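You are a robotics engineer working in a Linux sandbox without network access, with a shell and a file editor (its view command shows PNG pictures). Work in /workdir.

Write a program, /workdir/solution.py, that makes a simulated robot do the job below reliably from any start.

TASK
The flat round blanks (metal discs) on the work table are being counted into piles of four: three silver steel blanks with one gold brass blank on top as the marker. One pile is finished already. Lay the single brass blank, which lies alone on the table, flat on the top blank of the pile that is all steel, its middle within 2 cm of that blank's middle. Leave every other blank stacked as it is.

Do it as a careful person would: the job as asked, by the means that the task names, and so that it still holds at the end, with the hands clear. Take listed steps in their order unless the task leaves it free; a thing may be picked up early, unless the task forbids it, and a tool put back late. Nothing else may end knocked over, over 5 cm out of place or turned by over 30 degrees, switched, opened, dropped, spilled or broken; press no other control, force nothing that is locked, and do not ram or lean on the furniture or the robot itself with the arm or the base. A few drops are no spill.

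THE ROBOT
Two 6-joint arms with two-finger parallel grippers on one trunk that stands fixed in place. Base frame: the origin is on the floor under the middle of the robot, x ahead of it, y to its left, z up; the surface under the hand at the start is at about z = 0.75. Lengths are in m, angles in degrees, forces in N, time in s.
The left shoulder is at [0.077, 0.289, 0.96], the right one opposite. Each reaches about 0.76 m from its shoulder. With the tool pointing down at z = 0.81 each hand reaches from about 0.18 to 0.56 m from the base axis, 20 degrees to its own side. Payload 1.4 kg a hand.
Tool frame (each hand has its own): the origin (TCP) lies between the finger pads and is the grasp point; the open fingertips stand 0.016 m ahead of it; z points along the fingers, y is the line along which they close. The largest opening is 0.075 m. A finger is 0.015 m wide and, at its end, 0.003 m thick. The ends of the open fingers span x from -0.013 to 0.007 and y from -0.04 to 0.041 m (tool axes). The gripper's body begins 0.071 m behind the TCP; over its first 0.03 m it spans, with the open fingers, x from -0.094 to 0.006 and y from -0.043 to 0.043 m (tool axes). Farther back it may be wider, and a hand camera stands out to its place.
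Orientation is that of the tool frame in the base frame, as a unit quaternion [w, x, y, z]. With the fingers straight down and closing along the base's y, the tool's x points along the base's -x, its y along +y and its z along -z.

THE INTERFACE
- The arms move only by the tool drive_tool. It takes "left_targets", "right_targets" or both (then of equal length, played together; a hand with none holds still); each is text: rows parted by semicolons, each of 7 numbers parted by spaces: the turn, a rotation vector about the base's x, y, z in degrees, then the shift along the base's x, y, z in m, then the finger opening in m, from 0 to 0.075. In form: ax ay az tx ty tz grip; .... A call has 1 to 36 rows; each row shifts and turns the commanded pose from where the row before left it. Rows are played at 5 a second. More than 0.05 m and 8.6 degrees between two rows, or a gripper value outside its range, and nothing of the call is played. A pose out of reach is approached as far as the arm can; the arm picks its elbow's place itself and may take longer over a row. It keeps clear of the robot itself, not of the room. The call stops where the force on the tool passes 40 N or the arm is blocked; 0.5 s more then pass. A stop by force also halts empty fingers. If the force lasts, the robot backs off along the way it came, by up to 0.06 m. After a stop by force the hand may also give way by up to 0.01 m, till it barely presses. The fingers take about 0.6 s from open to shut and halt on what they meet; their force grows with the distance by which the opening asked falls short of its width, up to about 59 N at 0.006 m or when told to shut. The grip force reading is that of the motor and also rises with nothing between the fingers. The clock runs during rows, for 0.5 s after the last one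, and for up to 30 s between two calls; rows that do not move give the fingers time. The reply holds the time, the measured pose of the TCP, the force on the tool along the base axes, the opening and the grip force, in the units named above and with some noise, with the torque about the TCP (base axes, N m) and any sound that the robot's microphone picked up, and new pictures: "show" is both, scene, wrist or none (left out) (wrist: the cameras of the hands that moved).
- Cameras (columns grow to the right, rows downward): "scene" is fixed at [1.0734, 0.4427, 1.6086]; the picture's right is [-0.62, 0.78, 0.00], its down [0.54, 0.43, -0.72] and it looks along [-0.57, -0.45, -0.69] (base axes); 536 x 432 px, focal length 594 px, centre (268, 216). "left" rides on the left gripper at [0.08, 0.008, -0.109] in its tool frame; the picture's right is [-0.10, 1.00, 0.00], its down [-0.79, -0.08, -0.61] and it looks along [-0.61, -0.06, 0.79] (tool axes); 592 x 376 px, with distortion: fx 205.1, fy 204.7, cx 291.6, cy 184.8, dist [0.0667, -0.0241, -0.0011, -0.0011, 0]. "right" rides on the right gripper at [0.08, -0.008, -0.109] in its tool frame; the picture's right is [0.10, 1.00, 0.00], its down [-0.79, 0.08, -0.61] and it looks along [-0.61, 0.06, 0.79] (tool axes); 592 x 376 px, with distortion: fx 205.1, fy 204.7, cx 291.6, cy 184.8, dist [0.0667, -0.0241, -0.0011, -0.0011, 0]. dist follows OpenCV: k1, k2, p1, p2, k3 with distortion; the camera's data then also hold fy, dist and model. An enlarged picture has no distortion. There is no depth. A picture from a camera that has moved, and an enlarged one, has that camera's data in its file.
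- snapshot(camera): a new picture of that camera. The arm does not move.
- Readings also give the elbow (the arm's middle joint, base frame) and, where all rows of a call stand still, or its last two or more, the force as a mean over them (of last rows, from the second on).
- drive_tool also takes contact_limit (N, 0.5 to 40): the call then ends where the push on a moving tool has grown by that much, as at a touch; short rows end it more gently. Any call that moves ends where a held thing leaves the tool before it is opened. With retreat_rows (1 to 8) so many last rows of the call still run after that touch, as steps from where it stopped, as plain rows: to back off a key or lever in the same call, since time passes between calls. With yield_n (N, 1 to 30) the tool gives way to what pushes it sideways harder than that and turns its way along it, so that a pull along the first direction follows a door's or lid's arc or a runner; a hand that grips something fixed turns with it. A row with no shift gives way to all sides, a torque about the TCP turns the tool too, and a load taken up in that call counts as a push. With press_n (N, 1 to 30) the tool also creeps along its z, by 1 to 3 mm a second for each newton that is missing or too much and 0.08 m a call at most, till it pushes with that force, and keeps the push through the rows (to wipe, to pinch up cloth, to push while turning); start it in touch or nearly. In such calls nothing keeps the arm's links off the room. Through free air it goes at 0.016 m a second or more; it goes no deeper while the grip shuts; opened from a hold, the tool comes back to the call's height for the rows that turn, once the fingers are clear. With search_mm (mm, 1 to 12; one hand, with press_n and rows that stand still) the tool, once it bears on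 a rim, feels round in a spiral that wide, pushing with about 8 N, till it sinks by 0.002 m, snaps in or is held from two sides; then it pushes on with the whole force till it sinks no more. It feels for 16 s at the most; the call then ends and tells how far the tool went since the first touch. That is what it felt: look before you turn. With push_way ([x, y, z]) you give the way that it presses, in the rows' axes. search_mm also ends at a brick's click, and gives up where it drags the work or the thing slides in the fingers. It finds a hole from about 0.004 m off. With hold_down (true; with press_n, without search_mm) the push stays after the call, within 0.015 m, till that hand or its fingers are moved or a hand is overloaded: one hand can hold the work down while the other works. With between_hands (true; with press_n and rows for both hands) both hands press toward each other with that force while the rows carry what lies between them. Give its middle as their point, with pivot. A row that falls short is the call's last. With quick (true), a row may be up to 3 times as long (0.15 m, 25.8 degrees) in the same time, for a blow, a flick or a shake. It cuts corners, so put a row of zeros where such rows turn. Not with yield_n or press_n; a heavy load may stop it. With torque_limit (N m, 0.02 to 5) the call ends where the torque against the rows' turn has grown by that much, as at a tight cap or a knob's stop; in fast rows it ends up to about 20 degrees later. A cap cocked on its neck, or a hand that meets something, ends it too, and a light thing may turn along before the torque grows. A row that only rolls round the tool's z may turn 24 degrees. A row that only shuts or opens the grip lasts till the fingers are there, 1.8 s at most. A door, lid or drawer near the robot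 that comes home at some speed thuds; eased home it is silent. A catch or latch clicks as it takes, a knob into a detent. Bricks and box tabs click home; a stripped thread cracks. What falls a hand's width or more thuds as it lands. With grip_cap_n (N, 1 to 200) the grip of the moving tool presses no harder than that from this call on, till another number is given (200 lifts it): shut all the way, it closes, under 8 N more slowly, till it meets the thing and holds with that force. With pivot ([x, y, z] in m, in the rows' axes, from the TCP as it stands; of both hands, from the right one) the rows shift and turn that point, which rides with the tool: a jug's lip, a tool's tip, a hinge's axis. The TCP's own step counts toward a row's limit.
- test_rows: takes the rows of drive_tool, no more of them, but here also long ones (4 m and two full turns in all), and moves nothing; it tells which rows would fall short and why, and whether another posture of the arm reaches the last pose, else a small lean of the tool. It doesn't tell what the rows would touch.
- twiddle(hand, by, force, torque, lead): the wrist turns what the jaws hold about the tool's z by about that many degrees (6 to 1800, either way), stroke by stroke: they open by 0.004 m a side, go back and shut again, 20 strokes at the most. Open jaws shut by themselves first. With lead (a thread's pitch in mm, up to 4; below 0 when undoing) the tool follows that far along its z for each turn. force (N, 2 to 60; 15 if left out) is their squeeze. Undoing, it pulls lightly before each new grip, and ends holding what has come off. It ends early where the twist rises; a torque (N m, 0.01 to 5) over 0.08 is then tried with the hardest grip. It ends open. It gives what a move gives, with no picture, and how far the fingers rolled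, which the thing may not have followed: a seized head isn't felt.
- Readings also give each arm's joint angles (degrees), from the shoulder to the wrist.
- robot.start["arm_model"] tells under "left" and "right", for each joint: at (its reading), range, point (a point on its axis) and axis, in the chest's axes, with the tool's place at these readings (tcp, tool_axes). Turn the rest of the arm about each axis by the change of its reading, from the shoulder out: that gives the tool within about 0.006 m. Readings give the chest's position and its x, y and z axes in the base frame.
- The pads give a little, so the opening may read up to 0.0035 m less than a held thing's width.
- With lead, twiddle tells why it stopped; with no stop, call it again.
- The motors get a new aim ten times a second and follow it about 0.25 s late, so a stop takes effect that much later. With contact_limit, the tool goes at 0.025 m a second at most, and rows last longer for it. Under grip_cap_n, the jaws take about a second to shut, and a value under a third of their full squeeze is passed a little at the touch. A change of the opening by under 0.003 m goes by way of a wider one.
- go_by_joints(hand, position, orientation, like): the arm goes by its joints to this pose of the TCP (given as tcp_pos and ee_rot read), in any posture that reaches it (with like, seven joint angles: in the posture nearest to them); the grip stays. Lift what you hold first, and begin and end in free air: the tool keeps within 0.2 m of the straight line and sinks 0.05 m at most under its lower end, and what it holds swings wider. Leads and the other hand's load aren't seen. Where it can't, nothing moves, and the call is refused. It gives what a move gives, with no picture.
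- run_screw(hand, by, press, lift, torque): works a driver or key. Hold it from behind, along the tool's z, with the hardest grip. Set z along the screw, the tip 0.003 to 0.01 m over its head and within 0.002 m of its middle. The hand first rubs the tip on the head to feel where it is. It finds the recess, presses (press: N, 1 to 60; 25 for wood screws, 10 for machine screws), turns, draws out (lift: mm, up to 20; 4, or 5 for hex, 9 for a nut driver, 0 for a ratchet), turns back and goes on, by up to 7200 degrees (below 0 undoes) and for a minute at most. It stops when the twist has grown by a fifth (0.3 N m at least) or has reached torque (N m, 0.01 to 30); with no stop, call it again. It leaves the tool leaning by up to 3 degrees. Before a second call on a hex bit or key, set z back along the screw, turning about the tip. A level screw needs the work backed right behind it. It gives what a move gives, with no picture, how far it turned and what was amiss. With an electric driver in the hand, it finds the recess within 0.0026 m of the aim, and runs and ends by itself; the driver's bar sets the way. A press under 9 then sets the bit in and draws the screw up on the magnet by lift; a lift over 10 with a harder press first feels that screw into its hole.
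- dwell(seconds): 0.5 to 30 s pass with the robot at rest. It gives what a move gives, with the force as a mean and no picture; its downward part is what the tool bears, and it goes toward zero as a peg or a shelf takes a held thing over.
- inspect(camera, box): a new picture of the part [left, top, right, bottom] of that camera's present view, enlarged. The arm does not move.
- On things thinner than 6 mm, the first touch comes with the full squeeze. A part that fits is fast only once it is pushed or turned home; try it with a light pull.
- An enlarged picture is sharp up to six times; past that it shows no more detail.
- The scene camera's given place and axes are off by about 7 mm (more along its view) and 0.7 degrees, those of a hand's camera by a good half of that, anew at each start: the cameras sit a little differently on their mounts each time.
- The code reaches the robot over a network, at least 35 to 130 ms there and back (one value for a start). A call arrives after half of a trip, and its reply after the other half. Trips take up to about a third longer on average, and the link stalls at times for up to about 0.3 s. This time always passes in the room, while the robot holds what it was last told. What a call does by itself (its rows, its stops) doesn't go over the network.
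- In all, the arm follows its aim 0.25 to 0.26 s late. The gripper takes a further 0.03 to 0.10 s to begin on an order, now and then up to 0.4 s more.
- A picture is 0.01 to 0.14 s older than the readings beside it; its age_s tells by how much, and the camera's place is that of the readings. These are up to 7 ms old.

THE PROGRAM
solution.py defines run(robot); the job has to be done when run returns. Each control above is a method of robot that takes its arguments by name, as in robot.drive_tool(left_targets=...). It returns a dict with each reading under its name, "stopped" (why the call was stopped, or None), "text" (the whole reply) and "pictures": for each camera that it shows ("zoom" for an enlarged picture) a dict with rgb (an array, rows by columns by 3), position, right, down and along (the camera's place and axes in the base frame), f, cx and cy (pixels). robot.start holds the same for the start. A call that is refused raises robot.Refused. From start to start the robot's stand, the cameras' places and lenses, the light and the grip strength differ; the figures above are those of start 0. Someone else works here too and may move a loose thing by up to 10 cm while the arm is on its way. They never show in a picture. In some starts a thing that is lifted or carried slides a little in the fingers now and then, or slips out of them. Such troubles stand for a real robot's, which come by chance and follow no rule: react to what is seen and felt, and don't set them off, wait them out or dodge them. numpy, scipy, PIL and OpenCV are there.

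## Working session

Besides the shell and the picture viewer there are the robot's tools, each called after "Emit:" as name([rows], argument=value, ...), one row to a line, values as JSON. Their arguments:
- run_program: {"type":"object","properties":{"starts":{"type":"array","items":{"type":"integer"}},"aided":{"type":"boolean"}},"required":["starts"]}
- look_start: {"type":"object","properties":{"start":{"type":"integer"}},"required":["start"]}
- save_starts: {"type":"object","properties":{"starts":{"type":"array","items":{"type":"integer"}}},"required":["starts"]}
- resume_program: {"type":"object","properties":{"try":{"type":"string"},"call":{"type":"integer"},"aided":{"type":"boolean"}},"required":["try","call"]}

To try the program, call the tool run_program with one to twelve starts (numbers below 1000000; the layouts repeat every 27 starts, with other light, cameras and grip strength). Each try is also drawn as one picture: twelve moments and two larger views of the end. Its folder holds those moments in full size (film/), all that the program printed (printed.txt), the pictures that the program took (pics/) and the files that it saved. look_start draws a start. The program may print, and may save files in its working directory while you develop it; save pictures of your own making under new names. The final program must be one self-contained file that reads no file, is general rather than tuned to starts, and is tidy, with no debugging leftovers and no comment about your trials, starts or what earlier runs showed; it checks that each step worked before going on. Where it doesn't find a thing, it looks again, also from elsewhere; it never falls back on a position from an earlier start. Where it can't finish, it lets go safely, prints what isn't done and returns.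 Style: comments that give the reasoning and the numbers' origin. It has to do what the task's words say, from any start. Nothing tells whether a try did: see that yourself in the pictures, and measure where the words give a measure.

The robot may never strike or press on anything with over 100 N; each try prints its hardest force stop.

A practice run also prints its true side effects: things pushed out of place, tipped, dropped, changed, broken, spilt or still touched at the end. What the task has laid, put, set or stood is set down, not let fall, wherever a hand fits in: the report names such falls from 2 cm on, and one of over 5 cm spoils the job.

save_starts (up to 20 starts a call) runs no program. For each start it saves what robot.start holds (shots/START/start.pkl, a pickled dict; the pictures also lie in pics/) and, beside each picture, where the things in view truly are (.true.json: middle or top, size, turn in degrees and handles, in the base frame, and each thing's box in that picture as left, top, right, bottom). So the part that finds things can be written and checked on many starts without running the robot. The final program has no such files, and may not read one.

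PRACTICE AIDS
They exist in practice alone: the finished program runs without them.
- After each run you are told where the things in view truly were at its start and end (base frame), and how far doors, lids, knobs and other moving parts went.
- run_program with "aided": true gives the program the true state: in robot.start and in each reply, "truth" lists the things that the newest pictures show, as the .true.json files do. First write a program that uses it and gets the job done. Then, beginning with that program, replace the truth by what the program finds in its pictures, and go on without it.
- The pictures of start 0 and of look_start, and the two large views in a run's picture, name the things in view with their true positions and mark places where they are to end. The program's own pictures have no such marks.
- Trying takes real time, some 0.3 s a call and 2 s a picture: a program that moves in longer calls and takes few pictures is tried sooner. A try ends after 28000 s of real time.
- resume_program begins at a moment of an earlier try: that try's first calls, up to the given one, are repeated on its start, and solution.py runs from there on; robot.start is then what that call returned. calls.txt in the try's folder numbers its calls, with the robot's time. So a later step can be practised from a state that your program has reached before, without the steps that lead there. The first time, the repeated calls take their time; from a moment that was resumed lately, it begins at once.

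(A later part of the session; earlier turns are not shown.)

```bash
cd /workdir && ls && wc -l src/* && cat build.sh && cat src/a_vision.py
```

```text
__pycache__
an1.py
an2.py
build.sh
k2.py
kin.py
m0.png
m1.png
m2.png
ml.py
mont.py
pics
runs
shots
show.py
sol_006.py
solution.py
src
src_006
start0
summ.py
t_draw.py
t_hand.py
t_map.py
t_mask.py
t_pile.py
t_pile2.py
t_reach.py
t_scene.py
t_settle.py
tab.py
v0.py
v1.png
v2.png
xlib.py
  373 src/a_vision.py
  194 src/b_arm.py
  494 src/c_job.py
   52 src/z_debug.py
 1113 total
#!/bin/sh
cd /workdir; cat src/a_vision.py src/b_arm.py src/c_job.py > solution.py
[ "$1" = final ] || cat src/z_debug.py $1 >> solution.py
python3 -m py_compile solution.py && wc -l solution.py
"""Lay the lone brass blank on the all-steel pile.

The scene camera tells roughly where blank and pile are. All fine work is steered by
the hand's camera, which sees fingertips, blank and pile in one picture, so that the
errors of the arm's readings cancel. The pile lies beyond the reach of a hand that
points straight down: the hand leans outward, and takes the blank with the same lean
that it needs at the pile, so that the blank stays level.

Lengths are in m and angles in degrees; places are in the base frame as the readings
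give it, unless a comment says otherwise.
"""
from collections import namedtuple

import cv2
import numpy as np
from scipy.ndimage import map_coordinates
from scipy.spatial.transform import Rotation

UP = np.array([0.0, 0.0, 1.0])
TABLE_Z = 0.75        # from the robot's description; the hand's camera refines it
RADIUS = 0.025        # a blank is a disc 50 mm across ...
THICK = 0.0117        # ... and 11.7 mm thick
PILE_HEIGHT = 3 * THICK

# The fingers, in the tool frame (from the gripper's description). On a hand that leans
# outward, the corner of the fingers' ends on the camera's side is their lowest point.
OPEN = 0.075
TIP = np.array([0.007, 0.0, 0.016])
# One open finger's outline as the hand's camera sees it: up the back, over the tip,
# along the end and down the far edge of the pad. The other finger is its mirror image.
FINGER_OUTLINE = np.array([[0.0057, 0.0465, -0.0097], [0.007, 0.0408, 0.016],
                           [0.007, 0.0378, 0.016], [-0.005, 0.0378, 0.016],
                           [-0.011, 0.0378, 0.005]])

Blank = namedtuple("Blank", "centre normal")


def unit(v):
    return v / np.linalg.norm(v, axis=-1, keepdims=True)


def level_distance(a, b):
    return float(np.linalg.norm((a - b)[:2]))


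def turn_between(a, b):
    """The shortest rotation that takes direction a to direction b."""
    return Rotation.align_vectors([b], [a])[0]


def angle_between(a, b):
    return float(np.degrees(np.arccos(np.clip(unit(a) @ unit(b), -1, 1))))


# --------------------------------------------------------------------------- seeing

class Camera:
    """A camera's place and lens."""

    def __init__(self, picture):
        self.origin = np.array(picture["position"], float)
        self.axes = unit(np.array([picture[k] for k in ("right", "down", "along")], float))
        self.focal = np.array([picture["f"], picture.get("fy", picture["f"])], float)
        self.middle = np.array([picture["cx"], picture["cy"]], float)
        self.size = np.array(np.shape(picture["rgb"])[1::-1])
        self.distortion = np.array(picture.get("dist", np.zeros(5)), float)

    def project(self, points):
        local = (points - self.origin) @ self.axes.T
        return local[..., :2] / np.maximum(local[..., 2:], 1e-3) * self.focal + self.middle

    def ray(self, pixels):
        """Directions through pixels, scaled to one metre of depth."""
        return (pixels - self.middle) / self.focal @ self.axes[:2] + self.axes[2]

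    def at_height(self, points, z):
        """Where the lines of sight to points meet the height z."""
        sight = points - self.origin
        return self.origin + sight * (z - self.origin[2]) / sight[..., 2:]

    def pixel_size(self, point):
        return max(float((point - self.origin) @ self.axes[2]), 0.01) / self.focal[0]

    def sight_axes(self, point):
        """Two directions across the line of sight to a point, and one along it. The last
        is longer, by as much as a step that way changes the picture of a blank less."""
        sight = point - self.origin
        side = unit(np.cross(sight, self.axes[1]))
        return np.array([side, np.cross(unit(sight), side), sight / (1.2 * RADIUS)])

    def holds(self, pixels):
        return np.all((pixels >= 1) & (pixels <= self.size - 2), axis=-1)

    def box_around(self, point, half_height):
        """The part of the camera's own picture to enlarge, to see `half_height` (m) above
        and below a point; None if the point is out of view."""
        flat = (self.project(point) - self.middle) / self.focal
        square = flat @ flat
        if square > 3:    # beyond the picture's corners the lens model doesn't hold
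            return None
        pixel = self.middle + self.focal * flat * np.polyval([*self.distortion[1::-1], 1], square)
        if not self.holds(pixel):
            return None
        # Things look larger toward the edge of a wide picture; six times is the sharpest.
        share = np.clip(2 * half_height * np.sqrt(1 + square) / self.pixel_size(point) / self.size[1], 1 / 6, 1)
        corner = np.clip(pixel - share * self.size / 2, 0, (1 - share) * self.size)
        return [int(v) for v in (*corner, *(corner + share * self.size))]


class View(Camera):
    """One picture, freed of distortion."""

    def __init__(self, picture):
        super().__init__(picture)
        rgb = np.asarray(picture["rgb"], np.float32)
        if self.distortion.any():
            lens = np.diag([*self.focal, 1.0])
            lens[:2, 2] = self.middle
            maps = cv2.initUndistortRectifyMap(lens, self.distortion, None, lens,
                                               tuple(map(int, self.size)), cv2.CV_32FC1)
            rgb = cv2.remap(rgb, *maps, cv2.INTER_LINEAR, borderMode=cv2.BORDER_REPLICATE)
        self.grey = rgb.mean(axis=2)
        # Yellowness is the lead of red over blue, as a share of the brightness. Most of
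        # a picture is grey, so its median is the colour cast. Brass has about 0.3, and
        # its green lies nearer to its red than that of rust or red paint does.
        red, green, blue = cv2.split(cv2.GaussianBlur(rgb, (0, 0), 0.7))
        total = red + green + blue + 15
        self.yellow, greenish = ((part - blue) / total - np.median((part - blue) / total)
                                 for part in (red, green))
        self.gold = (self.yellow > 0.12) & (greenish > 0.35 * self.yellow)
        self.glare = (red > 235) & (green > 215)
        self.brass = cv2.morphologyEx(self.gold.astype(np.uint8), cv2.MORPH_OPEN, np.ones((3, 3)))
        self._slopes = {}

    def mark_brass(self, blank):
        """Take only this blank for brass from now on. Steel close to it mirrors its gold."""
        rims = np.vstack([arc(0, 2 * np.pi, z, 33, RADIUS) for z in (-THICK / 2, THICK / 2)])
        pixels = self.project(blank.centre + rims @ disc_axes(self, *blank))
        self.brass = cv2.fillConvexPoly(np.zeros_like(self.brass), cv2.convexHull(np.int32(pixels.round())), 1)
        self._slopes = {}

    @staticmethod
    def sample(image, pixels):
        return map_coordinates(image, [pixels[..., 1], pixels[..., 0]], order=1, mode="nearest")

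    def share(self, mask, points):
        """The share of these points that fall on the mask."""
        return float(self.sample(mask.astype(np.float32), self.project(points)).mean())

    def slopes(self, blur, of_brass):
        """Gradients after a blur (pixels), levelled off toward 1 so that faint edges count
        like glaring ones, while the grain (the median gradient) counts little. Brass shows
        by brightness or by colour; in the search for anything else its edges are left out."""
        key = round(max(blur, 0.7), 1), of_brass
        if key not in self._slopes:
            fields = []
            # Brass against the table is a step of 0.3 in yellowness or some 60 grey levels.
            for image in (self.grey, 200 * self.yellow)[:1 + of_brass]:
                field = np.array(np.gradient(cv2.GaussianBlur(image, (0, 0), key[0]))[::-1])
                strength = np.hypot(*field)
                fields.append(field / (strength + (8 if of_brass else 3) * np.median(strength) + 0.05))
            if not of_brass:
                fields[0] *= cv2.dilate(self.brass, np.ones((2 * int(key[0]) + 3,) * 2)) == 0
            self._slopes[key] = fields
        return self._slopes[key]

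    def match(self, strokes, blur, signed=False, of_brass=False):
        """How well edges run along strokes in space (..., stroke, its two ends, xyz): about
        0 for clutter, toward 1 for a match. A signed stroke must have the brighter side on
        its right in the picture. The blur is in m at the strokes' place."""
        first, last = np.moveaxis(self.project(strokes), -2, 0)
        pixels, along = (first + last) / 2, unit(last - first + 1e-9)
        blur /= self.pixel_size(strokes[..., 0, 0, :].reshape(-1, 3).mean(axis=0))
        scores = []
        for field in self.slopes(blur, of_brass):
            gx, gy = (self.sample(image, pixels) for image in field)
            across = gy * along[..., 0] - gx * along[..., 1]
            astray = np.abs(gx * along[..., 0] + gy * along[..., 1])
            scores.append(np.where(signed, across, np.abs(across)) - astray)
        return (np.mean(scores, axis=0) * self.holds(pixels)).mean(axis=-1)


def lattice(*ranges):
    """All combinations of values from the ranges, one a row."""
    return np.stack(np.meshgrid(*ranges, indexing="ij"), -1).reshape(-1, len(ranges))


def span(half, step):
    """Values from about -half to half, with 0 among them."""
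    return step * np.arange(-round(half / step), round(half / step) + 1)


def peaks(points, scores, apart, count):
    """The best few points that lie apart from each other."""
    found = []
    while len(found) < count and len(points):
        found.append(points[scores.argmax()])
        keep = np.linalg.norm(points - found[-1], axis=1) > apart
        points, scores = points[keep], scores[keep]
    return found


def search(score, tries, axes, blur, last_blur):
    """The best x and its score(xs, blur): score all tries on a blurred picture, then
    climb from the best few along the axes, on ever sharper pictures."""
    scores = np.concatenate([score(part, blur) for part in np.array_split(tries, len(tries) // 2000 + 1)])
    steps = lattice(*[(0, -1, 1)] * len(axes)) @ axes
    results = []
    for x in peaks(tries, scores, 4 * blur, 6):
        for level in np.geomspace(blur, last_blur, 3):
            for stride in (level, level / 3):
                for _ in range(8):
                    scores = score(x + stride * steps, level)
                    x = x + stride * steps[scores.argmax()]
                    if scores.argmax() == 0:
                        break
        results.append((x, float(scores.max())))
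    return max(results, key=lambda result: result[1])


def disc_axes(view, centres, normals):
    """Axes of discs: toward the camera in their plane, sideways, and their normal."""
    toward = view.origin - centres
    toward = unit(toward - np.sum(toward * normals, -1, keepdims=True) * normals)
    return np.stack([toward, np.cross(normals, toward), np.broadcast_to(normals, toward.shape)], -2)


def on_discs(view, strokes, centres, normals):
    """Strokes given in a disc's axes, for discs at each of the centres."""
    points = centres[:, None] + strokes.reshape(-1, 3) @ disc_axes(view, centres, normals)
    return points.reshape(len(centres), -1, 2, 3)


def arc(first, last, height, count, radius):
    """Points of a rim in a disc's axes, between two angles (radians; 0 faces the camera)."""
    angles = np.linspace(first, last, count)
    return np.c_[radius * np.cos(angles), radius * np.sin(angles), np.full(count, height)]


def strokes_of(*lines):
    return np.concatenate([np.stack([line[:-1], line[1:]], axis=1) for line in lines])


def cylinder_strokes(view, centre, normal, top, foot, seams):
    """Visible edges of blanks between two heights, in a disc's axes: the top rim (28
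    strokes), both flanks, and last the near half of a rim at each seam (12 each)."""
    distance = np.linalg.norm(np.cross(view.origin - centre, normal))
    flank = np.arccos(min(RADIUS / distance, 0.9))    # where the line of sight grazes
    rim = RADIUS - 0.0004                             # the edges are a little rounded
    heights = np.linspace(foot + 0.001, top - 0.001, 9)
    flanks = [np.vstack([arc(angle, angle, z, 1, RADIUS) for z in heights]) for angle in (-flank, flank)]
    return strokes_of(arc(0, 2 * np.pi, top, 29, rim), *flanks,
                      *(arc(0.2 - flank, flank - 0.2, z, 13, rim) for z in seams))


def face_points(view, top, normal):
    """Points spread over the top face of a disc."""
    rings = np.vstack([arc(0, 6, 0, 12, share * RADIUS) for share in (0.2, 0.5, 0.8)])
    return top + rings @ disc_axes(view, top, normal)


def fit_blank(view, guess, spread, slant):
    """Fit a brass blank to the edges within `spread` of a guess, its normal free by about
    `slant` degrees. The known size gives the distance and the rims' shape gives the slant.
    Returns the blank and its score, which is 0 if it isn't gold."""
    strokes = cylinder_strokes(view, *guess, THICK / 2, -THICK / 2, [-THICK / 2])
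    flank = strokes_of(*(arc(-1.1, 1.1, z, 4, RADIUS) for z in (-THICK / 3, THICK / 3)))
    sight, across = view.sight_axes(guess.centre), disc_axes(view, *guess)[:2]
    pixel = view.pixel_size(guess.centre)
    blur = max(0.001, spread / 8, 1.2 * pixel)
    gold = cv2.GaussianBlur(view.gold.astype(np.float32), (0, 0), 1)

    def blanks(x):    # all five numbers are about the shift that they give to the rim
        return guess.centre + x[..., :3] @ sight, unit(guess.normal + x[..., 3:] @ across / RADIUS)

    def gold_flank(x):
        return view.sample(gold, view.project(on_discs(view, flank, *blanks(x)))).mean(axis=(1, 2))

    def score(x, level):    # the rims look alike; asking for a gold flank tells them apart
        return (view.match(on_discs(view, strokes, *blanks(x)), level, of_brass=True)
                - 0.4 * np.maximum(0.8 - gold_flank(x), 0))

    shifts, slants = span(spread, 1.5 * blur), span(RADIUS * np.radians(slant), 1.5 * blur)
    tries = lattice(shifts, shifts, span(spread / 3, 1.5 * blur), slants, slants)
    x, match = search(score, tries, np.eye(5)[:5 if slant else 3], blur, max(0.0003, 0.7 * pixel))
    blank = Blank(*blanks(x))
    # Seen from low down the top face mirrors the room and loses its colour, but the flank
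    # keeps it; seen from high up the flank is too narrow. So either may vouch for brass.
    face = face_points(view, blank.centre + THICK / 2 * blank.normal, blank.normal)
    return blank, match * (max(gold_flank(x[None])[0], view.share(view.gold, face)) > 0.55)


def gold_spots(view):
    """Where each gold patch would be, were it a blank: first by its size, then if it lay
    on the table (which also holds when part of it is hidden). Glare bleaches a blank's
    top, so glare counts where it adjoins gold."""
    glare = cv2.morphologyEx(view.glare.astype(np.uint8), cv2.MORPH_OPEN, np.ones((5, 5)))
    mask = cv2.morphologyEx(view.gold | glare, cv2.MORPH_CLOSE, np.ones((5, 5)))
    borders, _ = cv2.findContours(mask, cv2.RETR_EXTERNAL, cv2.CHAIN_APPROX_NONE)
    for border in sorted(borders, key=cv2.contourArea, reverse=True):
        patch = cv2.drawContours(np.zeros_like(mask), [border], -1, 1, cv2.FILLED) > 0
        if patch.sum() < 60:
            break
        middle, sides, _ = cv2.minAreaRect(border)
        ray = view.ray(np.array(middle))
        if view.gold[patch].mean() > 0.08 and ray[2] < -0.02:
            by_size = view.origin + ray * 2 * RADIUS * view.focal[0] / (max(sides) + 1)
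            yield by_size, view.at_height(by_size, TABLE_Z + THICK / 2)


def pile_scores(view, tops, normal, blur, count=None):
    """How much places look like the middle of the top of a pile of three, judged by the
    first `count` strokes. Steel is about as grey as the table, but the two seams always
    show: a bright rounded edge under the dark foot of the next blank."""
    strokes = cylinder_strokes(view, tops.mean(axis=0), normal, 0, -PILE_HEIGHT, [-THICK, -2 * THICK])
    is_seam = np.arange(len(strokes)) >= len(strokes) - 24
    return view.match(on_discs(view, strokes[:count], tops, normal), blur, is_seam[:count])


def fit_pile(view, guess, normal, spread, height_spread):
    """The middle of the pile's top near a guess, and its score."""
    sight = view.sight_axes(guess)

    def allowed(x):    # keeping to the heights asked, the fit can't take one seam for the next
        shift = x @ sight
        return (np.abs(shift[:, 2]) <= height_spread) & (np.hypot(*shift.T[:2]) <= 1.3 * spread)

    def score(x, blur):
        return pile_scores(view, guess + x @ sight, normal, blur) - ~allowed(x)

    pixel = view.pixel_size(guess)
    blur, depth = max(0.0008, pixel), 1.3 * spread / np.linalg.norm(sight[2])
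    tries = lattice(span(spread, 2 * blur), span(spread + height_spread, blur), span(depth, blur))
    x, match = search(score, tries[allowed(tries)], np.eye(3), blur, max(0.00035, 0.7 * pixel))
    return guess + x @ sight, match


def pile_spots(view, heights, wanted):
    """Likely tops of piles of three in a whole picture, the best first."""
    rays = view.ray(lattice(*(np.arange(0.0, size, 2) for size in view.size)))
    sights = view.origin + rays[rays[:, 2] < -0.15]
    found = []
    for z in heights:
        tops = view.at_height(sights, z)
        tops = tops[wanted(tops)]
        if not len(tops):
            continue
        # The seams are too fine for the first, coarse pass: it goes by rim and flanks.
        blur = 1.2 * view.pixel_size(tops.mean(axis=0))
        scores = np.concatenate([pile_scores(view, part, UP, blur, 44)
                                 for part in np.array_split(tops, len(tops) // 3000 + 1)])
        for top in peaks(tops, scores, 0.01, 20):
            near = top + view.pixel_size(top) * lattice(span(3, 0.5), span(3, 0.5), [0])
            scores = pile_scores(view, near, UP, 0)
            found.append((*near[scores.argmax()], scores.max()))
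    found = np.reshape(found, (-1, 4))
    return peaks(found[:, :3], found[:, 3], RADIUS, 5)


def fit_fingers(view, position, rotation):
    """How far (tool frame) the open fingers seem to lie from their place, because the
    camera sits a little off on its mount, and the score of the match."""
    line = np.vstack([np.linspace(a, b, count, endpoint=False) for a, b, count
                      in zip(FINGER_OUTLINE, FINGER_OUTLINE[1:], (12, 4, 5, 5))])
    strokes = strokes_of(line, (line * [1, -1, 1])[::-1]) @ rotation.as_matrix().T + position

    def score(shifts, blur):    # the fingers are darker than what lies behind them
        return view.match(strokes + shifts[:, None, None], blur, signed=True)

    # The mount is off by about 4 mm; search twice as far.
    tries = lattice(*[span(0.008, 0.0013)] * 3)
    shift, match = search(score, tries, view.sight_axes(position), 0.0008, 0.0003)
    return rotation.inv().apply(shift), match
```

```bash
cd /workdir && cat src/b_arm.py
```

```text
# --------------------------------------------------------------------------- moving

class Trouble(Exception):
    """A step didn't work: the hand is to be freed and the job begun again from a new look."""


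def leaning(heading, lean):
    """A hand that points down, leaned toward a heading, its fingers closing level."""
    return Rotation.from_euler("ZY", [heading, 180 - lean], degrees=True)


class Arm:
    """One arm, driven so that it comes to rest where it is asked to.

    Its joints are springs with friction: each stops short of its aim on the side from
    which it came, and gives way under a load. Uncorrected, that is over a centimetre at
    the fingers. So the aim of each joint is put ahead by as much, and what error remains
    after a move is learned for the next.
    """

    # Per joint, from the shoulder out (the model's third joint is fixed): the lag that
    # friction leaves, degrees, and the give under a torque, degrees per N m. Both are
    # the aim less the reading of this type of arm.
    LAG = np.array([0.25, 0.8, 0.5, 0.4, 0.3, 0.25])
    GIVE = np.array([0.72, 0.72, 0.72, 5.0, 5.0, 5.0])
    JOINTS = [0, 1, 3, 4, 5, 6]
    # The elbow is straight at 14 degrees and steers poorly near that. Keeping it at 34
    # or more costs 8 mm of reach.
    LEAST_ELBOW = 34

    def __init__(self, robot, name):
        self.robot, self.name = robot, name
        model = robot.start["arm_model"][name]
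        chest = np.array(robot.start["chest position"], float)
        self.points = np.array(model["point"], float)[self.JOINTS] + chest
        self.joint_axes = unit(np.array(model["axis"], float)[self.JOINTS])
        self.zero = np.array(model["at"], float)[self.JOINTS]
        self.limits = np.array(model["range"], float)[self.JOINTS].T + [[2], [-2]]
        self.limits[0, 2] = self.LEAST_ELBOW
        self.shoulder = self.points[0]
        self.read(robot.start)
        self.zero_pose = self.position, self.rotation
        self.aim = self.position, self.rotation
        self.way = np.zeros(6)     # from -1 to 1: on which side each joint's aim lies
        self.bias = np.zeros(6)
        self.load = 0.0            # N, the weight in the fingers
        self.grip = OPEN
        self.finger_shift = None   # where its camera sees the fingers, see fit_fingers
        self.skew = UP             # the true vertical as it reads with the arm straight ahead
        camera = robot.start["pictures"][name]
        self.lens = camera
        self.mount = self.rotation.inv().apply(
            [camera["position"] - self.position, camera["right"], camera["down"], camera["along"]])

    def read(self, reply):
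        self.position = np.array(reply[self.name + "_tcp_pos"], float)
        self.rotation = Rotation.from_quat(np.roll(reply[self.name + "_ee_rot"], -1))
        self.angles = np.array(reply[self.name + "_joint angles"], float)[self.JOINTS]
        self.width = reply[self.name + "_grip_width"]

    def camera(self):
        """The hand's camera where it is now."""
        place, right, down, along = self.rotation.apply(self.mount)
        return Camera(dict(self.lens, position=self.position + place, right=right, down=down, along=along))

    def heading(self, point):
        return np.degrees(np.arctan2(*(point - self.shoulder)[1::-1]))

    def outward(self, point):
        return unit((point - self.shoulder) * [1, 1, 0])

    def up_at(self, point):
        """The true vertical, as the readings give it with the hand near a point. Their
        error of some degrees lies in the joints, so it swings round with the arm."""
        return Rotation.from_euler("z", self.heading(point), degrees=True).apply(self.skew)

    def learn_up(self, blank):
        """A blank that lies flat shows the true vertical, each time within a degree or two."""
        seen = Rotation.from_euler("z", -self.heading(blank.centre), degrees=True).apply(blank.normal)
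        self.skew = seen if self.skew is UP else unit(self.skew + seen)

    def level_hand(self, point, lean, swing=0):
        """The rotation for work at a point: leaned away from the shoulder, swung aside
        from that by `swing`, the fingers closing truly level."""
        return turn_between(UP, self.up_at(point)) * leaning(self.heading(point) + swing, lean)

    def tip(self):
        """The middle between the fingers' lowest corners, as the camera sees it (tool frame)."""
        return TIP if self.finger_shift is None else TIP + self.finger_shift

    def tip_place(self):
        return self.position + self.rotation.apply(self.tip())

    def least_lean(self, tip, leans, swing=0):
        """The first of these leans with which the fingertips reach a place, or None."""
        for lean in leans:
            rotation = self.level_hand(tip, lean, swing)
            if self.solve(tip - rotation.apply(self.tip()), rotation) is not None:
                return lean
        return None

    def move_tip(self, tip, rotation, **how):
        self.move(tip - rotation.apply(self.tip()), rotation, **how)

    def holding(self):
        """Shut fingers stand a blank's width apart, less the pads' give, or a little less
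        if it has slid off their middle."""
        return self.grip == 0 and 0.036 < self.width < 0.055

    def forward(self, angles):
        """The tool's place, its rotation and their Jacobian (per radian) at joint angles."""
        turn, shift, points, axes = np.eye(3), np.zeros(3), [], []
        steps = Rotation.from_rotvec(self.joint_axes * (angles - self.zero)[:, None], degrees=True)
        for point, axis, step in zip(self.points, self.joint_axes, steps.as_matrix()):
            points.append(turn @ point + shift)
            axes.append(turn @ axis)
            turn, shift = turn @ step, shift + turn @ (point - step @ point)
        position = turn @ self.zero_pose[0] + shift
        jacobian = np.hstack([np.cross(axes, position - points), axes]).T
        return position, Rotation.from_matrix(turn) * self.zero_pose[1], jacobian

    def solve(self, position, rotation, angles=None, slack=0.0):
        """Joint angles for a pose, or None if it is out of reach. `slack` (degrees)
        widens the joints' limits, for poses on the way."""
        angles = self.angles if angles is None else angles
        for _ in range(40):
            here, turned, jacobian = self.forward(angles)
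            error = np.r_[position - here, (rotation * turned.inv()).as_rotvec()]
            if np.abs(error).max() < 2e-5:
                inside = (angles >= self.limits[0] - slack) & (angles <= self.limits[1] + slack)
                return angles if inside.all() else None
            step = np.degrees(np.linalg.solve(jacobian.T @ jacobian + 1e-6 * np.eye(6), jacobian.T @ error))
            angles = angles + step / max(1, np.abs(step).max() / 15)
            angles[2] = max(angles[2], 16)    # never over to the other side of a straight elbow
        return None

    def move(self, position, rotation, pace=0.02, learn=True):
        """Go straight to a pose, by about `pace` a row (a fifth of a second), easing in
        and out. `learn` is False where the hand may touch something."""
        turn = (rotation * self.rotation.inv()).as_rotvec()
        angles, way, aims = self.solve(self.position, self.rotation, slack=20), self.way, []
        last = self.solve(position, rotation, slack=12)
        if angles is None or last is None:
            raise Trouble("a pose is out of the %s arm's reach" % self.name)
        # The links trail the motors unseen, and settle late, if a joint makes much over
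        # 2.5 degrees a row.
        count = int(np.ceil(max(np.linalg.norm(position - self.position) / pace,
                                np.abs(last - angles).max() / 2.5))) + 1
        for share in (1 - np.cos(np.linspace(0, np.pi, count + 1)[1:])) / 2:
            before = angles
            angles = self.solve(self.position + share * (position - self.position),
                                Rotation.from_rotvec(share * turn) * self.rotation, before, slack=12)
            if angles is None:
                raise Trouble("the way to a pose is out of the %s arm's reach" % self.name)
            # The aim changes sides only for a real reversal, of 0.1 to 0.2 degrees.
            way = np.clip(way + (angles - before) / 0.1, -1, 1)
            carry = self.GIVE * self.load * self.forward(angles)[2][2]
            aims.append(self.forward(angles + way * self.LAG + carry + self.bias)[:2])
        self.way = way
        self.play(aims + aims[-1:])
        reached = self.solve(self.position, self.rotation, slack=20)
        if learn and reached is not None:
            self.bias = np.clip(self.bias + 0.7 * (angles - reached), -1.2, 1.2)

    def shift(self, by, **how):
        self.move(self.position + by, self.rotation, **how)

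    def rise(self, height):
        """Take the fingertips straight up to a height, unless they are there or higher."""
        lack = height - self.tip_place()[2]
        if lack > 0.003:
            self.shift(lack * UP, pace=0.01)

        """Open or shut, and give the fingers their time: up to a second."""
        self.grip = opening
        self.play([self.aim] * 4)

    def play(self, aims):
        """Send aims as rows, split to keep to a row's limits of 0.05 m and 8.6 degrees."""
        rows = []
        for position, rotation in aims:
            turn, shift = (rotation * self.aim[1].inv()).as_rotvec(degrees=True), position - self.aim[0]
            parts = int(max(np.linalg.norm(turn) / 8, np.linalg.norm(shift) / 0.045)) + 1
            rows += [" ".join("%.6f" % v for v in (*turn / parts, *shift / parts, self.grip))] * parts
            self.aim = position, rotation
        for first in range(0, len(rows), 36):
            reply = self.robot.drive_tool(**{self.name + "_targets": ";".join(rows[first:first + 36])})
            self.read(reply)
            if reply["stopped"]:
                self.aim, self.way = (self.position, self.rotation), np.zeros(6)
                raise Trouble("the %s arm was stopped: %s" % (self.name, reply["stopped"]))
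```

```bash
cd /workdir && sed -n 1,420p src/c_job.py
```

```text
# --------------------------------------------------------------------------- the job

# Least scores of a match in an enlarged picture. The things themselves get 0.3 to 0.7,
# clutter and half matches about 0.1 to 0.2.
BLANK_SCORE, PILE_SCORE, FINGER_SCORE = 0.28, 0.22, 0.25
WEIGHT = 1.9          # N: a blank's volume of brass, at 8.5 g a cubic centimetre
# The hand's camera hangs under a leaning hand: at 46 degrees it is still 2 cm above the
# fingertips, at 52 about 5 mm. Under 30 the lean gains nothing that is needed.
LEAST_LEAN, GRASP_LEAN, MOST_LEAN = 30, 46, 52
HOVER = 0.02          # fingertips over a blank's foot while they line up: 8 mm over its top
LIFT = 0.022          # the height of carrying: the camera then passes over the pile
CARRY_GAP = 0.008     # over the pile's top; no more, so that a blank never has far to fall
NEAR = 0.095          # between the middles of held blank and pile: a finger clears it by 25 mm
# Empty fingertips pass over a finished pile, though the readings are 15 mm off.
SAFE_Z = TABLE_Z + 4 * THICK + 0.035
GOOD_ENOUGH = 0.013   # of the 2 cm allowed, the rest being kept for the error in seeing
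ATTEMPTS = 10

# How a hand takes the blank. It is `direct` if that hand also reaches the pile.
Plan = namedtuple("Plan", "arm lean swing direct")


def clearance(blank, heading, pile):
    """The room that is left between the pile and a hand that takes a blank. Seen from
    above, up to the pile's height: the open fingers, which thicken toward the hand, and
    the camera 0.145 m behind them with its line of sight."""
    ahead, aside = Rotation.from_euler("z", -heading, degrees=True).apply(pile - blank)[:2]
    finger = np.linspace([0.009, 0.042], [-0.035, 0.06], 10)
    camera = np.linspace([-0.03, 0], [-0.145, 0], 12)
    offset = [ahead, abs(aside)]
    return min(np.hypot(*(finger - offset).T).min(), np.hypot(*(camera - offset).T).min() - 0.02) - RADIUS


class Job:
    def __init__(self, robot):
        self.robot = robot
        self.arms = {name: Arm(robot, name) for name in ("left", "right")}
        self.arm = None            # the arm at work
        self.plan = None
        self.pile = None           # the middle of the steel pile's top
        self.pile_missed = False   # it wasn't where the hand's camera last looked for it
        self.first_seen = None     # the blank's middle when it was first found
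        self.taken_from = None     # the middle of its foot where it was last picked up
        self.held = None           # the blank in the fingers, in the tool frame

    # ---- finding

    def picture(self, camera):
        return View(self.robot.snapshot(camera=camera)["pictures"][camera])

    def close_up(self, camera, point, half_height):
        """An enlarged picture around a point, or None if that is out of the camera's view."""
        lens = Camera(self.robot.start["pictures"]["scene"]) if camera == "scene" else self.arms[camera].camera()
        box = lens.box_around(point, half_height)
        return box and View(self.robot.inspect(camera=camera, box=box)["pictures"]["zoom"])

    def hand_view(self, point, half_height):
        view = self.close_up(self.arm.name, point, half_height)
        if not view:
            raise Trouble("the work is out of the %s hand's view" % self.arm.name)
        return view

    def up_for(self, camera, point):
        return UP if camera == "scene" else self.arms[camera].up_at(point)

    def in_reach(self, points):
        """Ahead of the trunk, and within an arm's 0.76 m less what pointing down costs."""
        spans = [np.linalg.norm((points - arm.shoulder)[..., :2], axis=-1) for arm in self.arms.values()]
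        return (points[..., 0] > 0.2) & (np.minimum(*spans) < 0.72)

    def is_on_pile(self, centre):
        return level_distance(centre, self.pile) < 2 * RADIUS and centre[2] > self.pile[2] - THICK

    def viewpoints(self):
        """The cameras to search with, one after the other. When those at hand have shown
        nothing, each hand in turn looks over the table from above, which also takes it
        out of the scene camera's way."""
        yield from ["scene"] + ([self.arm.name] if self.arm else list(self.arms))
        for arm in self.arms.values():
            self.work_with(arm)
            inward = -np.sign(arm.shoulder[1])
            for heading in (20 * inward, 45 * inward):
                place = arm.shoulder + Rotation.from_euler("z", heading, degrees=True).apply([0.4, 0, 0])
                arm.move(np.r_[place[:2], TABLE_Z + 0.18], leaning(heading, 25))
                yield from (arm.name, "scene")

    def measure_blank(self, camera, near):
        """The brass blank at about this place, measured in an enlarged picture, or None."""
        view = self.close_up(camera, near, 0.045)
        if not view:
            return None
        for by_size, on_table in list(gold_spots(view))[:2]:
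            if camera == "scene":    # its axes are true within a degree
                blank, score = fit_blank(view, Blank(on_table, UP), 0.012, 0)
            else:
                blank, score = fit_blank(view, Blank(by_size, self.up_for(camera, near)), 0.005, 7)
            if score >= BLANK_SCORE and level_distance(blank.centre, near) < 0.08:
                return blank
        return None

    def blank_seen_by(self, camera):
        """The lone brass blank in a camera's whole picture, or None."""
        view = self.picture(camera)
        for by_size, on_table in gold_spots(view):
            # A patch has a blank's size if both put it equally far; part may be hidden.
            ratio = np.linalg.norm(by_size - view.origin) / np.linalg.norm(on_table - view.origin)
            near = on_table if camera == "scene" else by_size
            if not (0.6 < ratio < 1.5 and self.in_reach(near)):
                continue
            blank = self.measure_blank(camera, near)
            if blank is None:
                continue
            on_pile = view.at_height(blank.centre, TABLE_Z + PILE_HEIGHT + THICK / 2)
            raised = blank.centre[2] - TABLE_Z - THICK / 2 > PILE_HEIGHT / 2
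            if self.pile is not None and raised and level_distance(on_pile, self.pile) < 2 * RADIUS:
                return Blank(on_pile, UP) if camera == "scene" else blank
            if not (raised and self.pile_under(camera, blank) is not None):    # else a finished pile
                return Blank(view.at_height(blank.centre, TABLE_Z + THICK / 2), UP) if camera == "scene" else blank
        return None

    def pile_under(self, camera, blank):
        """The top of the pile of three on which a brass blank lies, or None."""
        up = self.up_for(camera, blank.centre)
        foot = blank.centre - THICK / 2 * up
        view = self.close_up(camera, foot - THICK * up, 0.06)
        if not view:
            return None
        view.mark_brass(blank)
        top, score = fit_pile(view, foot, up, RADIUS, 0.0025)
        return top if score >= 0.8 * PILE_SCORE else None    # its top face is hidden

    def find_blank(self):
        for camera in self.viewpoints():
            blank = self.blank_seen_by(camera)
            if blank:
                return blank.centre
        raise Trouble("the lone brass blank is not to be seen within reach")

    def measure_pile(self, camera, near, height_spread):
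        """The top of the all-steel pile at about this place, or None."""
        view = self.close_up(camera, near - THICK * UP, 0.055)
        if not view:
            return None
        up = self.up_for(camera, near)
        top, score = fit_pile(view, near, up, 0.02, height_spread)
        # Gold on its top or on the flank of its top blank would make it another thing.
        flank = top + arc(-1, 1, -THICK / 2, 20, RADIUS) @ disc_axes(view, top, up)
        gold = max(view.share(view.gold, face_points(view, top, up)), view.share(view.gold, flank))
        return top if score >= PILE_SCORE and gold < 0.3 else None

    def find_pile(self):
        top_z = TABLE_Z + PILE_HEIGHT
        for camera in self.viewpoints():
            view = self.picture(camera)
            # A hand's camera is tilted by some degrees, which misplaces the table's height.
            heights = top_z + (np.zeros(1) if camera == "scene" else span(0.02, 0.01))
            for spot in pile_spots(view, heights, self.in_reach):
                top = self.measure_pile(camera, spot, 0.02)
                if top is not None:
                    return view.at_height(top, top_z) if camera == "scene" else np.r_[top[:2], top_z]
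        raise Trouble("the all-steel pile is not to be seen within reach")

    # ---- planning

    def plan_for(self, centre):
        """How to take the blank: with the least lean that reaches both it and the pile,
        swung aside if the pile is in the way. Only if neither hand can do that, with a
        hand that merely reaches the blank."""
        options = []
        for arm in self.arms.values():
            # 6 mm in hand for the errors of seeing the pile from afar
            beyond = self.pile + 0.006 * arm.outward(self.pile) + CARRY_GAP * UP
            needed = arm.least_lean(beyond, range(LEAST_LEAN, MOST_LEAN + 1))
            # What is over GRASP_LEAN is added at the pile; it lowers the rim by under 3 mm.
            leans = range(min(needed or LEAST_LEAN, GRASP_LEAN), GRASP_LEAN + 1)
            for swing in sorted(range(-80, 81, 10), key=abs):
                if self.is_on_pile(centre) or clearance(centre, arm.heading(centre) + swing, self.pile) > 0.008:
                    lean = arm.least_lean(centre + (HOVER - THICK / 2) * UP, leans, swing)
                    if lean:
                        # Much lean and swing are awkward, and changing hands takes time.
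                        cost = max(lean, needed or 150) + abs(swing) / 5 + 10 * (arm is not self.arm)
                        options.append((cost, Plan(arm, lean, swing, bool(needed))))
                        break
        if not options:
            raise Trouble("neither hand can get at the brass blank")
        return min(options, key=lambda option: option[0])[1]

    def work_with(self, arm):
        """Give one arm the table: the other waits above it, in front of its own shoulder."""
        if arm is not self.arm:
            for other in self.arms.values():
                if other is not arm:
                    other.rise(SAFE_Z)
                    other.move(np.r_[other.shoulder[:2] + [0.21, 0], TABLE_Z + 0.25], leaning(0, 0), pace=0.03)
            self.arm = arm
        arm.rise(SAFE_Z)

    # ---- taking the blank

    def look_again(self, centre):
        """The blank as the working hand's camera sees it now; it may have been moved."""
        blank = self.measure_blank(self.arm.name, centre) or self.blank_seen_by(self.arm.name)
        if blank is None:
            raise Trouble("the brass blank is no longer where it was")
        if angle_between(blank.normal, UP) < 9:    # no more than the readings' error: it lies flat
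            self.arm.learn_up(blank)
        return blank

    def see_fingers(self):
        """Find where the camera sees the fingertips, unless that is known. Against a dark
        ground they may not show; then their stated place serves, good to about 4 mm."""
        arm = self.arm
        if arm.finger_shift is None:
            shift, score = fit_fingers(self.hand_view(arm.position, 0.042), arm.position, arm.rotation)
            if score >= FINGER_SCORE:
                arm.finger_shift = shift

    def approach(self, centre):
        """Bring the hand to where its camera sees blank, pile and fingertips, and measure
        them all. Returns the blank."""
        arm = self.plan.arm
        self.work_with(arm)
        rotation = arm.level_hand(centre, self.plan.lean, self.plan.swing)
        behind = centre - 0.04 * unit(rotation.apply(UP) * [1, 1, 0])
        arm.move_tip(np.r_[behind[:2], SAFE_Z], rotation)
        blank = self.look_again(centre)
        self.see_fingers()
        top = self.pile_under(arm.name, blank) if self.is_on_pile(blank.centre) else None
        if top is not None:
            self.pile = top
        elif blank.centre[2] < TABLE_Z + THICK / 2 + 0.027:    # the readings' error at its worst
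            self.see_pile_beside(blank)
        else:
            raise Trouble("the brass blank lies neither on the table nor on the pile")
        return blank

    def see_pile_beside(self, blank):
        """Place the pile by a blank on the table. The blank is close, so the table's height
        is taken from it. The pile is farther, so the camera's tilt is taken out of its place."""
        self.pile[2] = blank.centre[2] - THICK / 2 + PILE_HEIGHT
        to_read = turn_between(UP, self.arm.up_at(blank.centre))
        top = self.measure_pile(self.arm.name, blank.centre + to_read.apply(self.pile - blank.centre), 0.008)
        if top is not None:    # else it is measured when the blank is brought near
            self.pile[:2] = (blank.centre + to_read.inv().apply(top - blank.centre))[:2]

    def line_up(self, blank):
        """Bring the open fingers straight down beside the blank, looking again after each
        move. Returns the blank, and False if it has been moved so far that the plan is void."""
        arm, plan = self.arm, self.plan
        arm.move_tip(np.r_[blank.centre[:2], SAFE_Z], arm.level_hand(blank.centre, plan.lean, plan.swing))
        # Fingertips 1 mm over the table; on the pile 3 mm, so as not to catch the steel.
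        grasp = 0.003 if self.is_on_pile(blank.centre) else 0.001
        height = HOVER
        for moves in range(12):
            arm.move_tip(blank.centre + (height - THICK / 2) * arm.up_at(blank.centre),
                         arm.level_hand(blank.centre, plan.lean, plan.swing), pace=0.008, learn=height == HOVER)
            before, blank = blank, self.look_again(blank.centre)
            if level_distance(before.centre, blank.centre) > 0.015:
                return blank, False
            self.see_fingers()
            up, closing = arm.up_at(blank.centre), arm.rotation.apply([0, 1, 0])
            miss = arm.tip_place() - blank.centre - (height - THICK / 2) * up
            along, across, above = np.abs([np.cross(closing, up), closing, up] @ miss)
            # The pads are 15 mm wide and have 12 mm to spare on each side. A roll of 0.04
            # puts one fingertip 2 mm higher on the blank than the other.
            ease = 1 + moves / 12
            good = along < 0.003 * ease and across < 0.004 * ease and abs(closing @ up) < 0.04 * ease
            if height == HOVER:
                height = grasp if good else HOVER
            elif good and above < 0.002 * ease:
                return blank, True
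            elif along > 0.008 or across > 0.008:
                height = HOVER
        raise Trouble("the fingers did not come to rest beside the brass blank")

    def grasp(self, blank):
        arm = self.arm
        self.taken_from = blank.centre - THICK / 2 * blank.normal
        self.remember_held(blank)
        self.held.centre[1] = arm.tip()[1]    # shutting draws it to the middle
        arm.set_grip(0.0)
        if not arm.holding():
            raise Trouble("the fingers did not shut on the brass blank")
        arm.load = WEIGHT
        arm.shift((CARRY_GAP if self.is_on_pile(blank.centre) else LIFT) * UP, pace=0.007)
        self.see_held()

    def take_blank(self, centre):
        """Pick the blank up, following it if it is moved meanwhile. Returns False, with
        the hand empty, if it lies well on the pile already."""
        for _ in range(5):
            self.plan = self.plan_for(centre)
            blank = self.approach(centre)
            if self.lies_well(blank, self.pile):
                return False
            self.plan = self.plan_for(blank.centre)
            if self.plan.arm is self.arm:
                blank, ready = self.line_up(blank)
                if ready:
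                    self.grasp(blank)
                    return True
            centre = blank.centre
        raise Trouble("the hand did not catch up with the brass blank")

    # ---- carrying it

    def remember_held(self, blank):
        to_tool = self.arm.rotation.inv()
        self.held = Blank(to_tool.apply(blank.centre - self.arm.position), to_tool.apply(blank.normal))

    def held_blank(self):
        arm = self.arm
        return Blank(arm.position + arm.rotation.apply(self.held.centre), arm.rotation.apply(self.held.normal))

    def see_held(self):
        """Measure the blank in the fingers anew, as it may have slid. Returns it."""
        if not self.arm.holding():
            raise Trouble("the brass blank has slipped from the fingers")
        guess = self.held_blank()
        view = self.hand_view(guess.centre, 0.04)
        blank, score = fit_blank(view, guess, 0.004, 4)
        if score < 1.3 * BLANK_SCORE:    # not clearly where it was: search wider
            blank, score = max((blank, score), fit_blank(view, guess, 0.012, 15), key=lambda fit: fit[1])
        if score < BLANK_SCORE:
            raise Trouble("the brass blank is not seen in the fingers")
        self.remember_held(blank)
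        return blank

    def see_pile_and_held(self):
        """Measure held blank and pile from one pose. Returns how far apart their middles are."""
        blank, up = self.see_held(), self.arm.up_at(self.pile)
        view = self.hand_view(self.pile - THICK * UP, 0.06)
        view.mark_brass(blank)
        top, score = fit_pile(view, self.pile, up, 0.025, 0.008)
        if score < PILE_SCORE:
            self.pile_missed = True
            raise Trouble("the pile is not seen where it was")
        self.pile = top
        return np.linalg.norm(np.cross(blank.centre - top, up))

    def pose_over(self, spot, gap, swing=0):
        """The hand's pose that holds the blank level over a spot, with `gap` under the
        lowest point of blank and fingers. If that is out of reach, it leans a bit more."""
        arm = self.arm
        up = arm.up_at(spot)
        hand = arm.level_hand(spot, self.plan.lean, swing)
        level = turn_between(hand.apply(self.held.normal), up) * hand
        level_lean = angle_between(level.apply(UP), -up)
        for lean in [*np.arange(level_lean, MOST_LEAN), MOST_LEAN]:
            rotation = level * Rotation.from_euler("y", level_lean - lean, degrees=True)
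            slant = np.radians(angle_between(rotation.apply(self.held.normal), up))
            lowest = max(THICK / 2 * np.cos(slant) + RADIUS * np.sin(slant),
                         rotation.apply(self.held.centre - arm.tip()) @ up)
            position = spot + (gap + lowest) * up - rotation.apply(self.held.centre)
            if arm.solve(position, rotation) is not None:
                return position, rotation
        raise Trouble("the %s hand can't hold the brass blank over its place" % arm.name)

    def bring_near_pile(self):
        """Carry the blank low, straight toward the pile, to where it has to climb."""
        arm = self.arm
        distance = level_distance(self.held_blank().centre, self.pile)
        if distance > NEAR + 0.01:
            share = 1 - NEAR / distance
            position, rotation = self.pose_over(self.pile, CARRY_GAP)
            turn = Rotation.from_rotvec(share * (rotation * arm.rotation.inv()).as_rotvec())
            arm.move(arm.position + share * (position - arm.position) * [1, 1, 0], turn * arm.rotation, pace=0.01)

    def carry(self, spot, swing=0):
        """Climb till the blank passes over the pile, then go level to over a spot."""
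        arm = self.arm
        position, rotation = self.pose_over(np.r_[spot[:2], self.pile[2]], CARRY_GAP, swing)
        if position[2] - arm.position[2] > 0.003:
            arm.shift((position[2] - arm.position[2]) * UP, pace=0.008)
        arm.move(position, rotation, pace=0.012)

    def lower(self):
        """Lower a held blank till it is borne. The force reading is mostly friction, so the
        touch is told by the height: the soft arm stays behind its aim. A step of 3 mm
        presses with a newton or two."""
        arm = self.arm
        arm.load = 0.0
        for _ in range(20):
            if not arm.holding():
                return
            height = arm.position[2]
            arm.shift(-0.003 * UP, pace=0.003, learn=False)
            if height - arm.position[2] < 0.0015:
                return

    def let_go(self):
        self.arm.load, self.held = 0.0, None
        if self.arm.grip != OPEN:
            self.arm.set_grip(OPEN)
        self.arm.rise(SAFE_Z)

    def set_down(self, spot, swing=0):
        self.arm.move(*self.pose_over(spot, 0.002, swing), pace=0.004)
        self.lower()
        self.let_go()

    def lay_on_pile(self):
        self.bring_near_pile()
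        self.see_pile_and_held()
        self.carry(self.pile)
        for moves in range(6):
            # Setting down mends the rest, but a short move is good only to some 4 mm.
            if self.see_pile_and_held() < 0.005 + 0.001 * moves:
                self.set_down(self.pile)
                return
            self.arm.move(*self.pose_over(self.pile, CARRY_GAP), pace=0.006)
        raise Trouble("the brass blank did not come to rest over the pile")

    def pass_to_other_hand(self):
        """Lay the blank well clear of the pile, toward where it first lay: between two
        things on a table there is table."""
        spot = self.pile + 0.14 * unit((self.first_seen - self.pile) * [1, 1, 0]) - PILE_HEIGHT * UP
        self.carry(spot)
```

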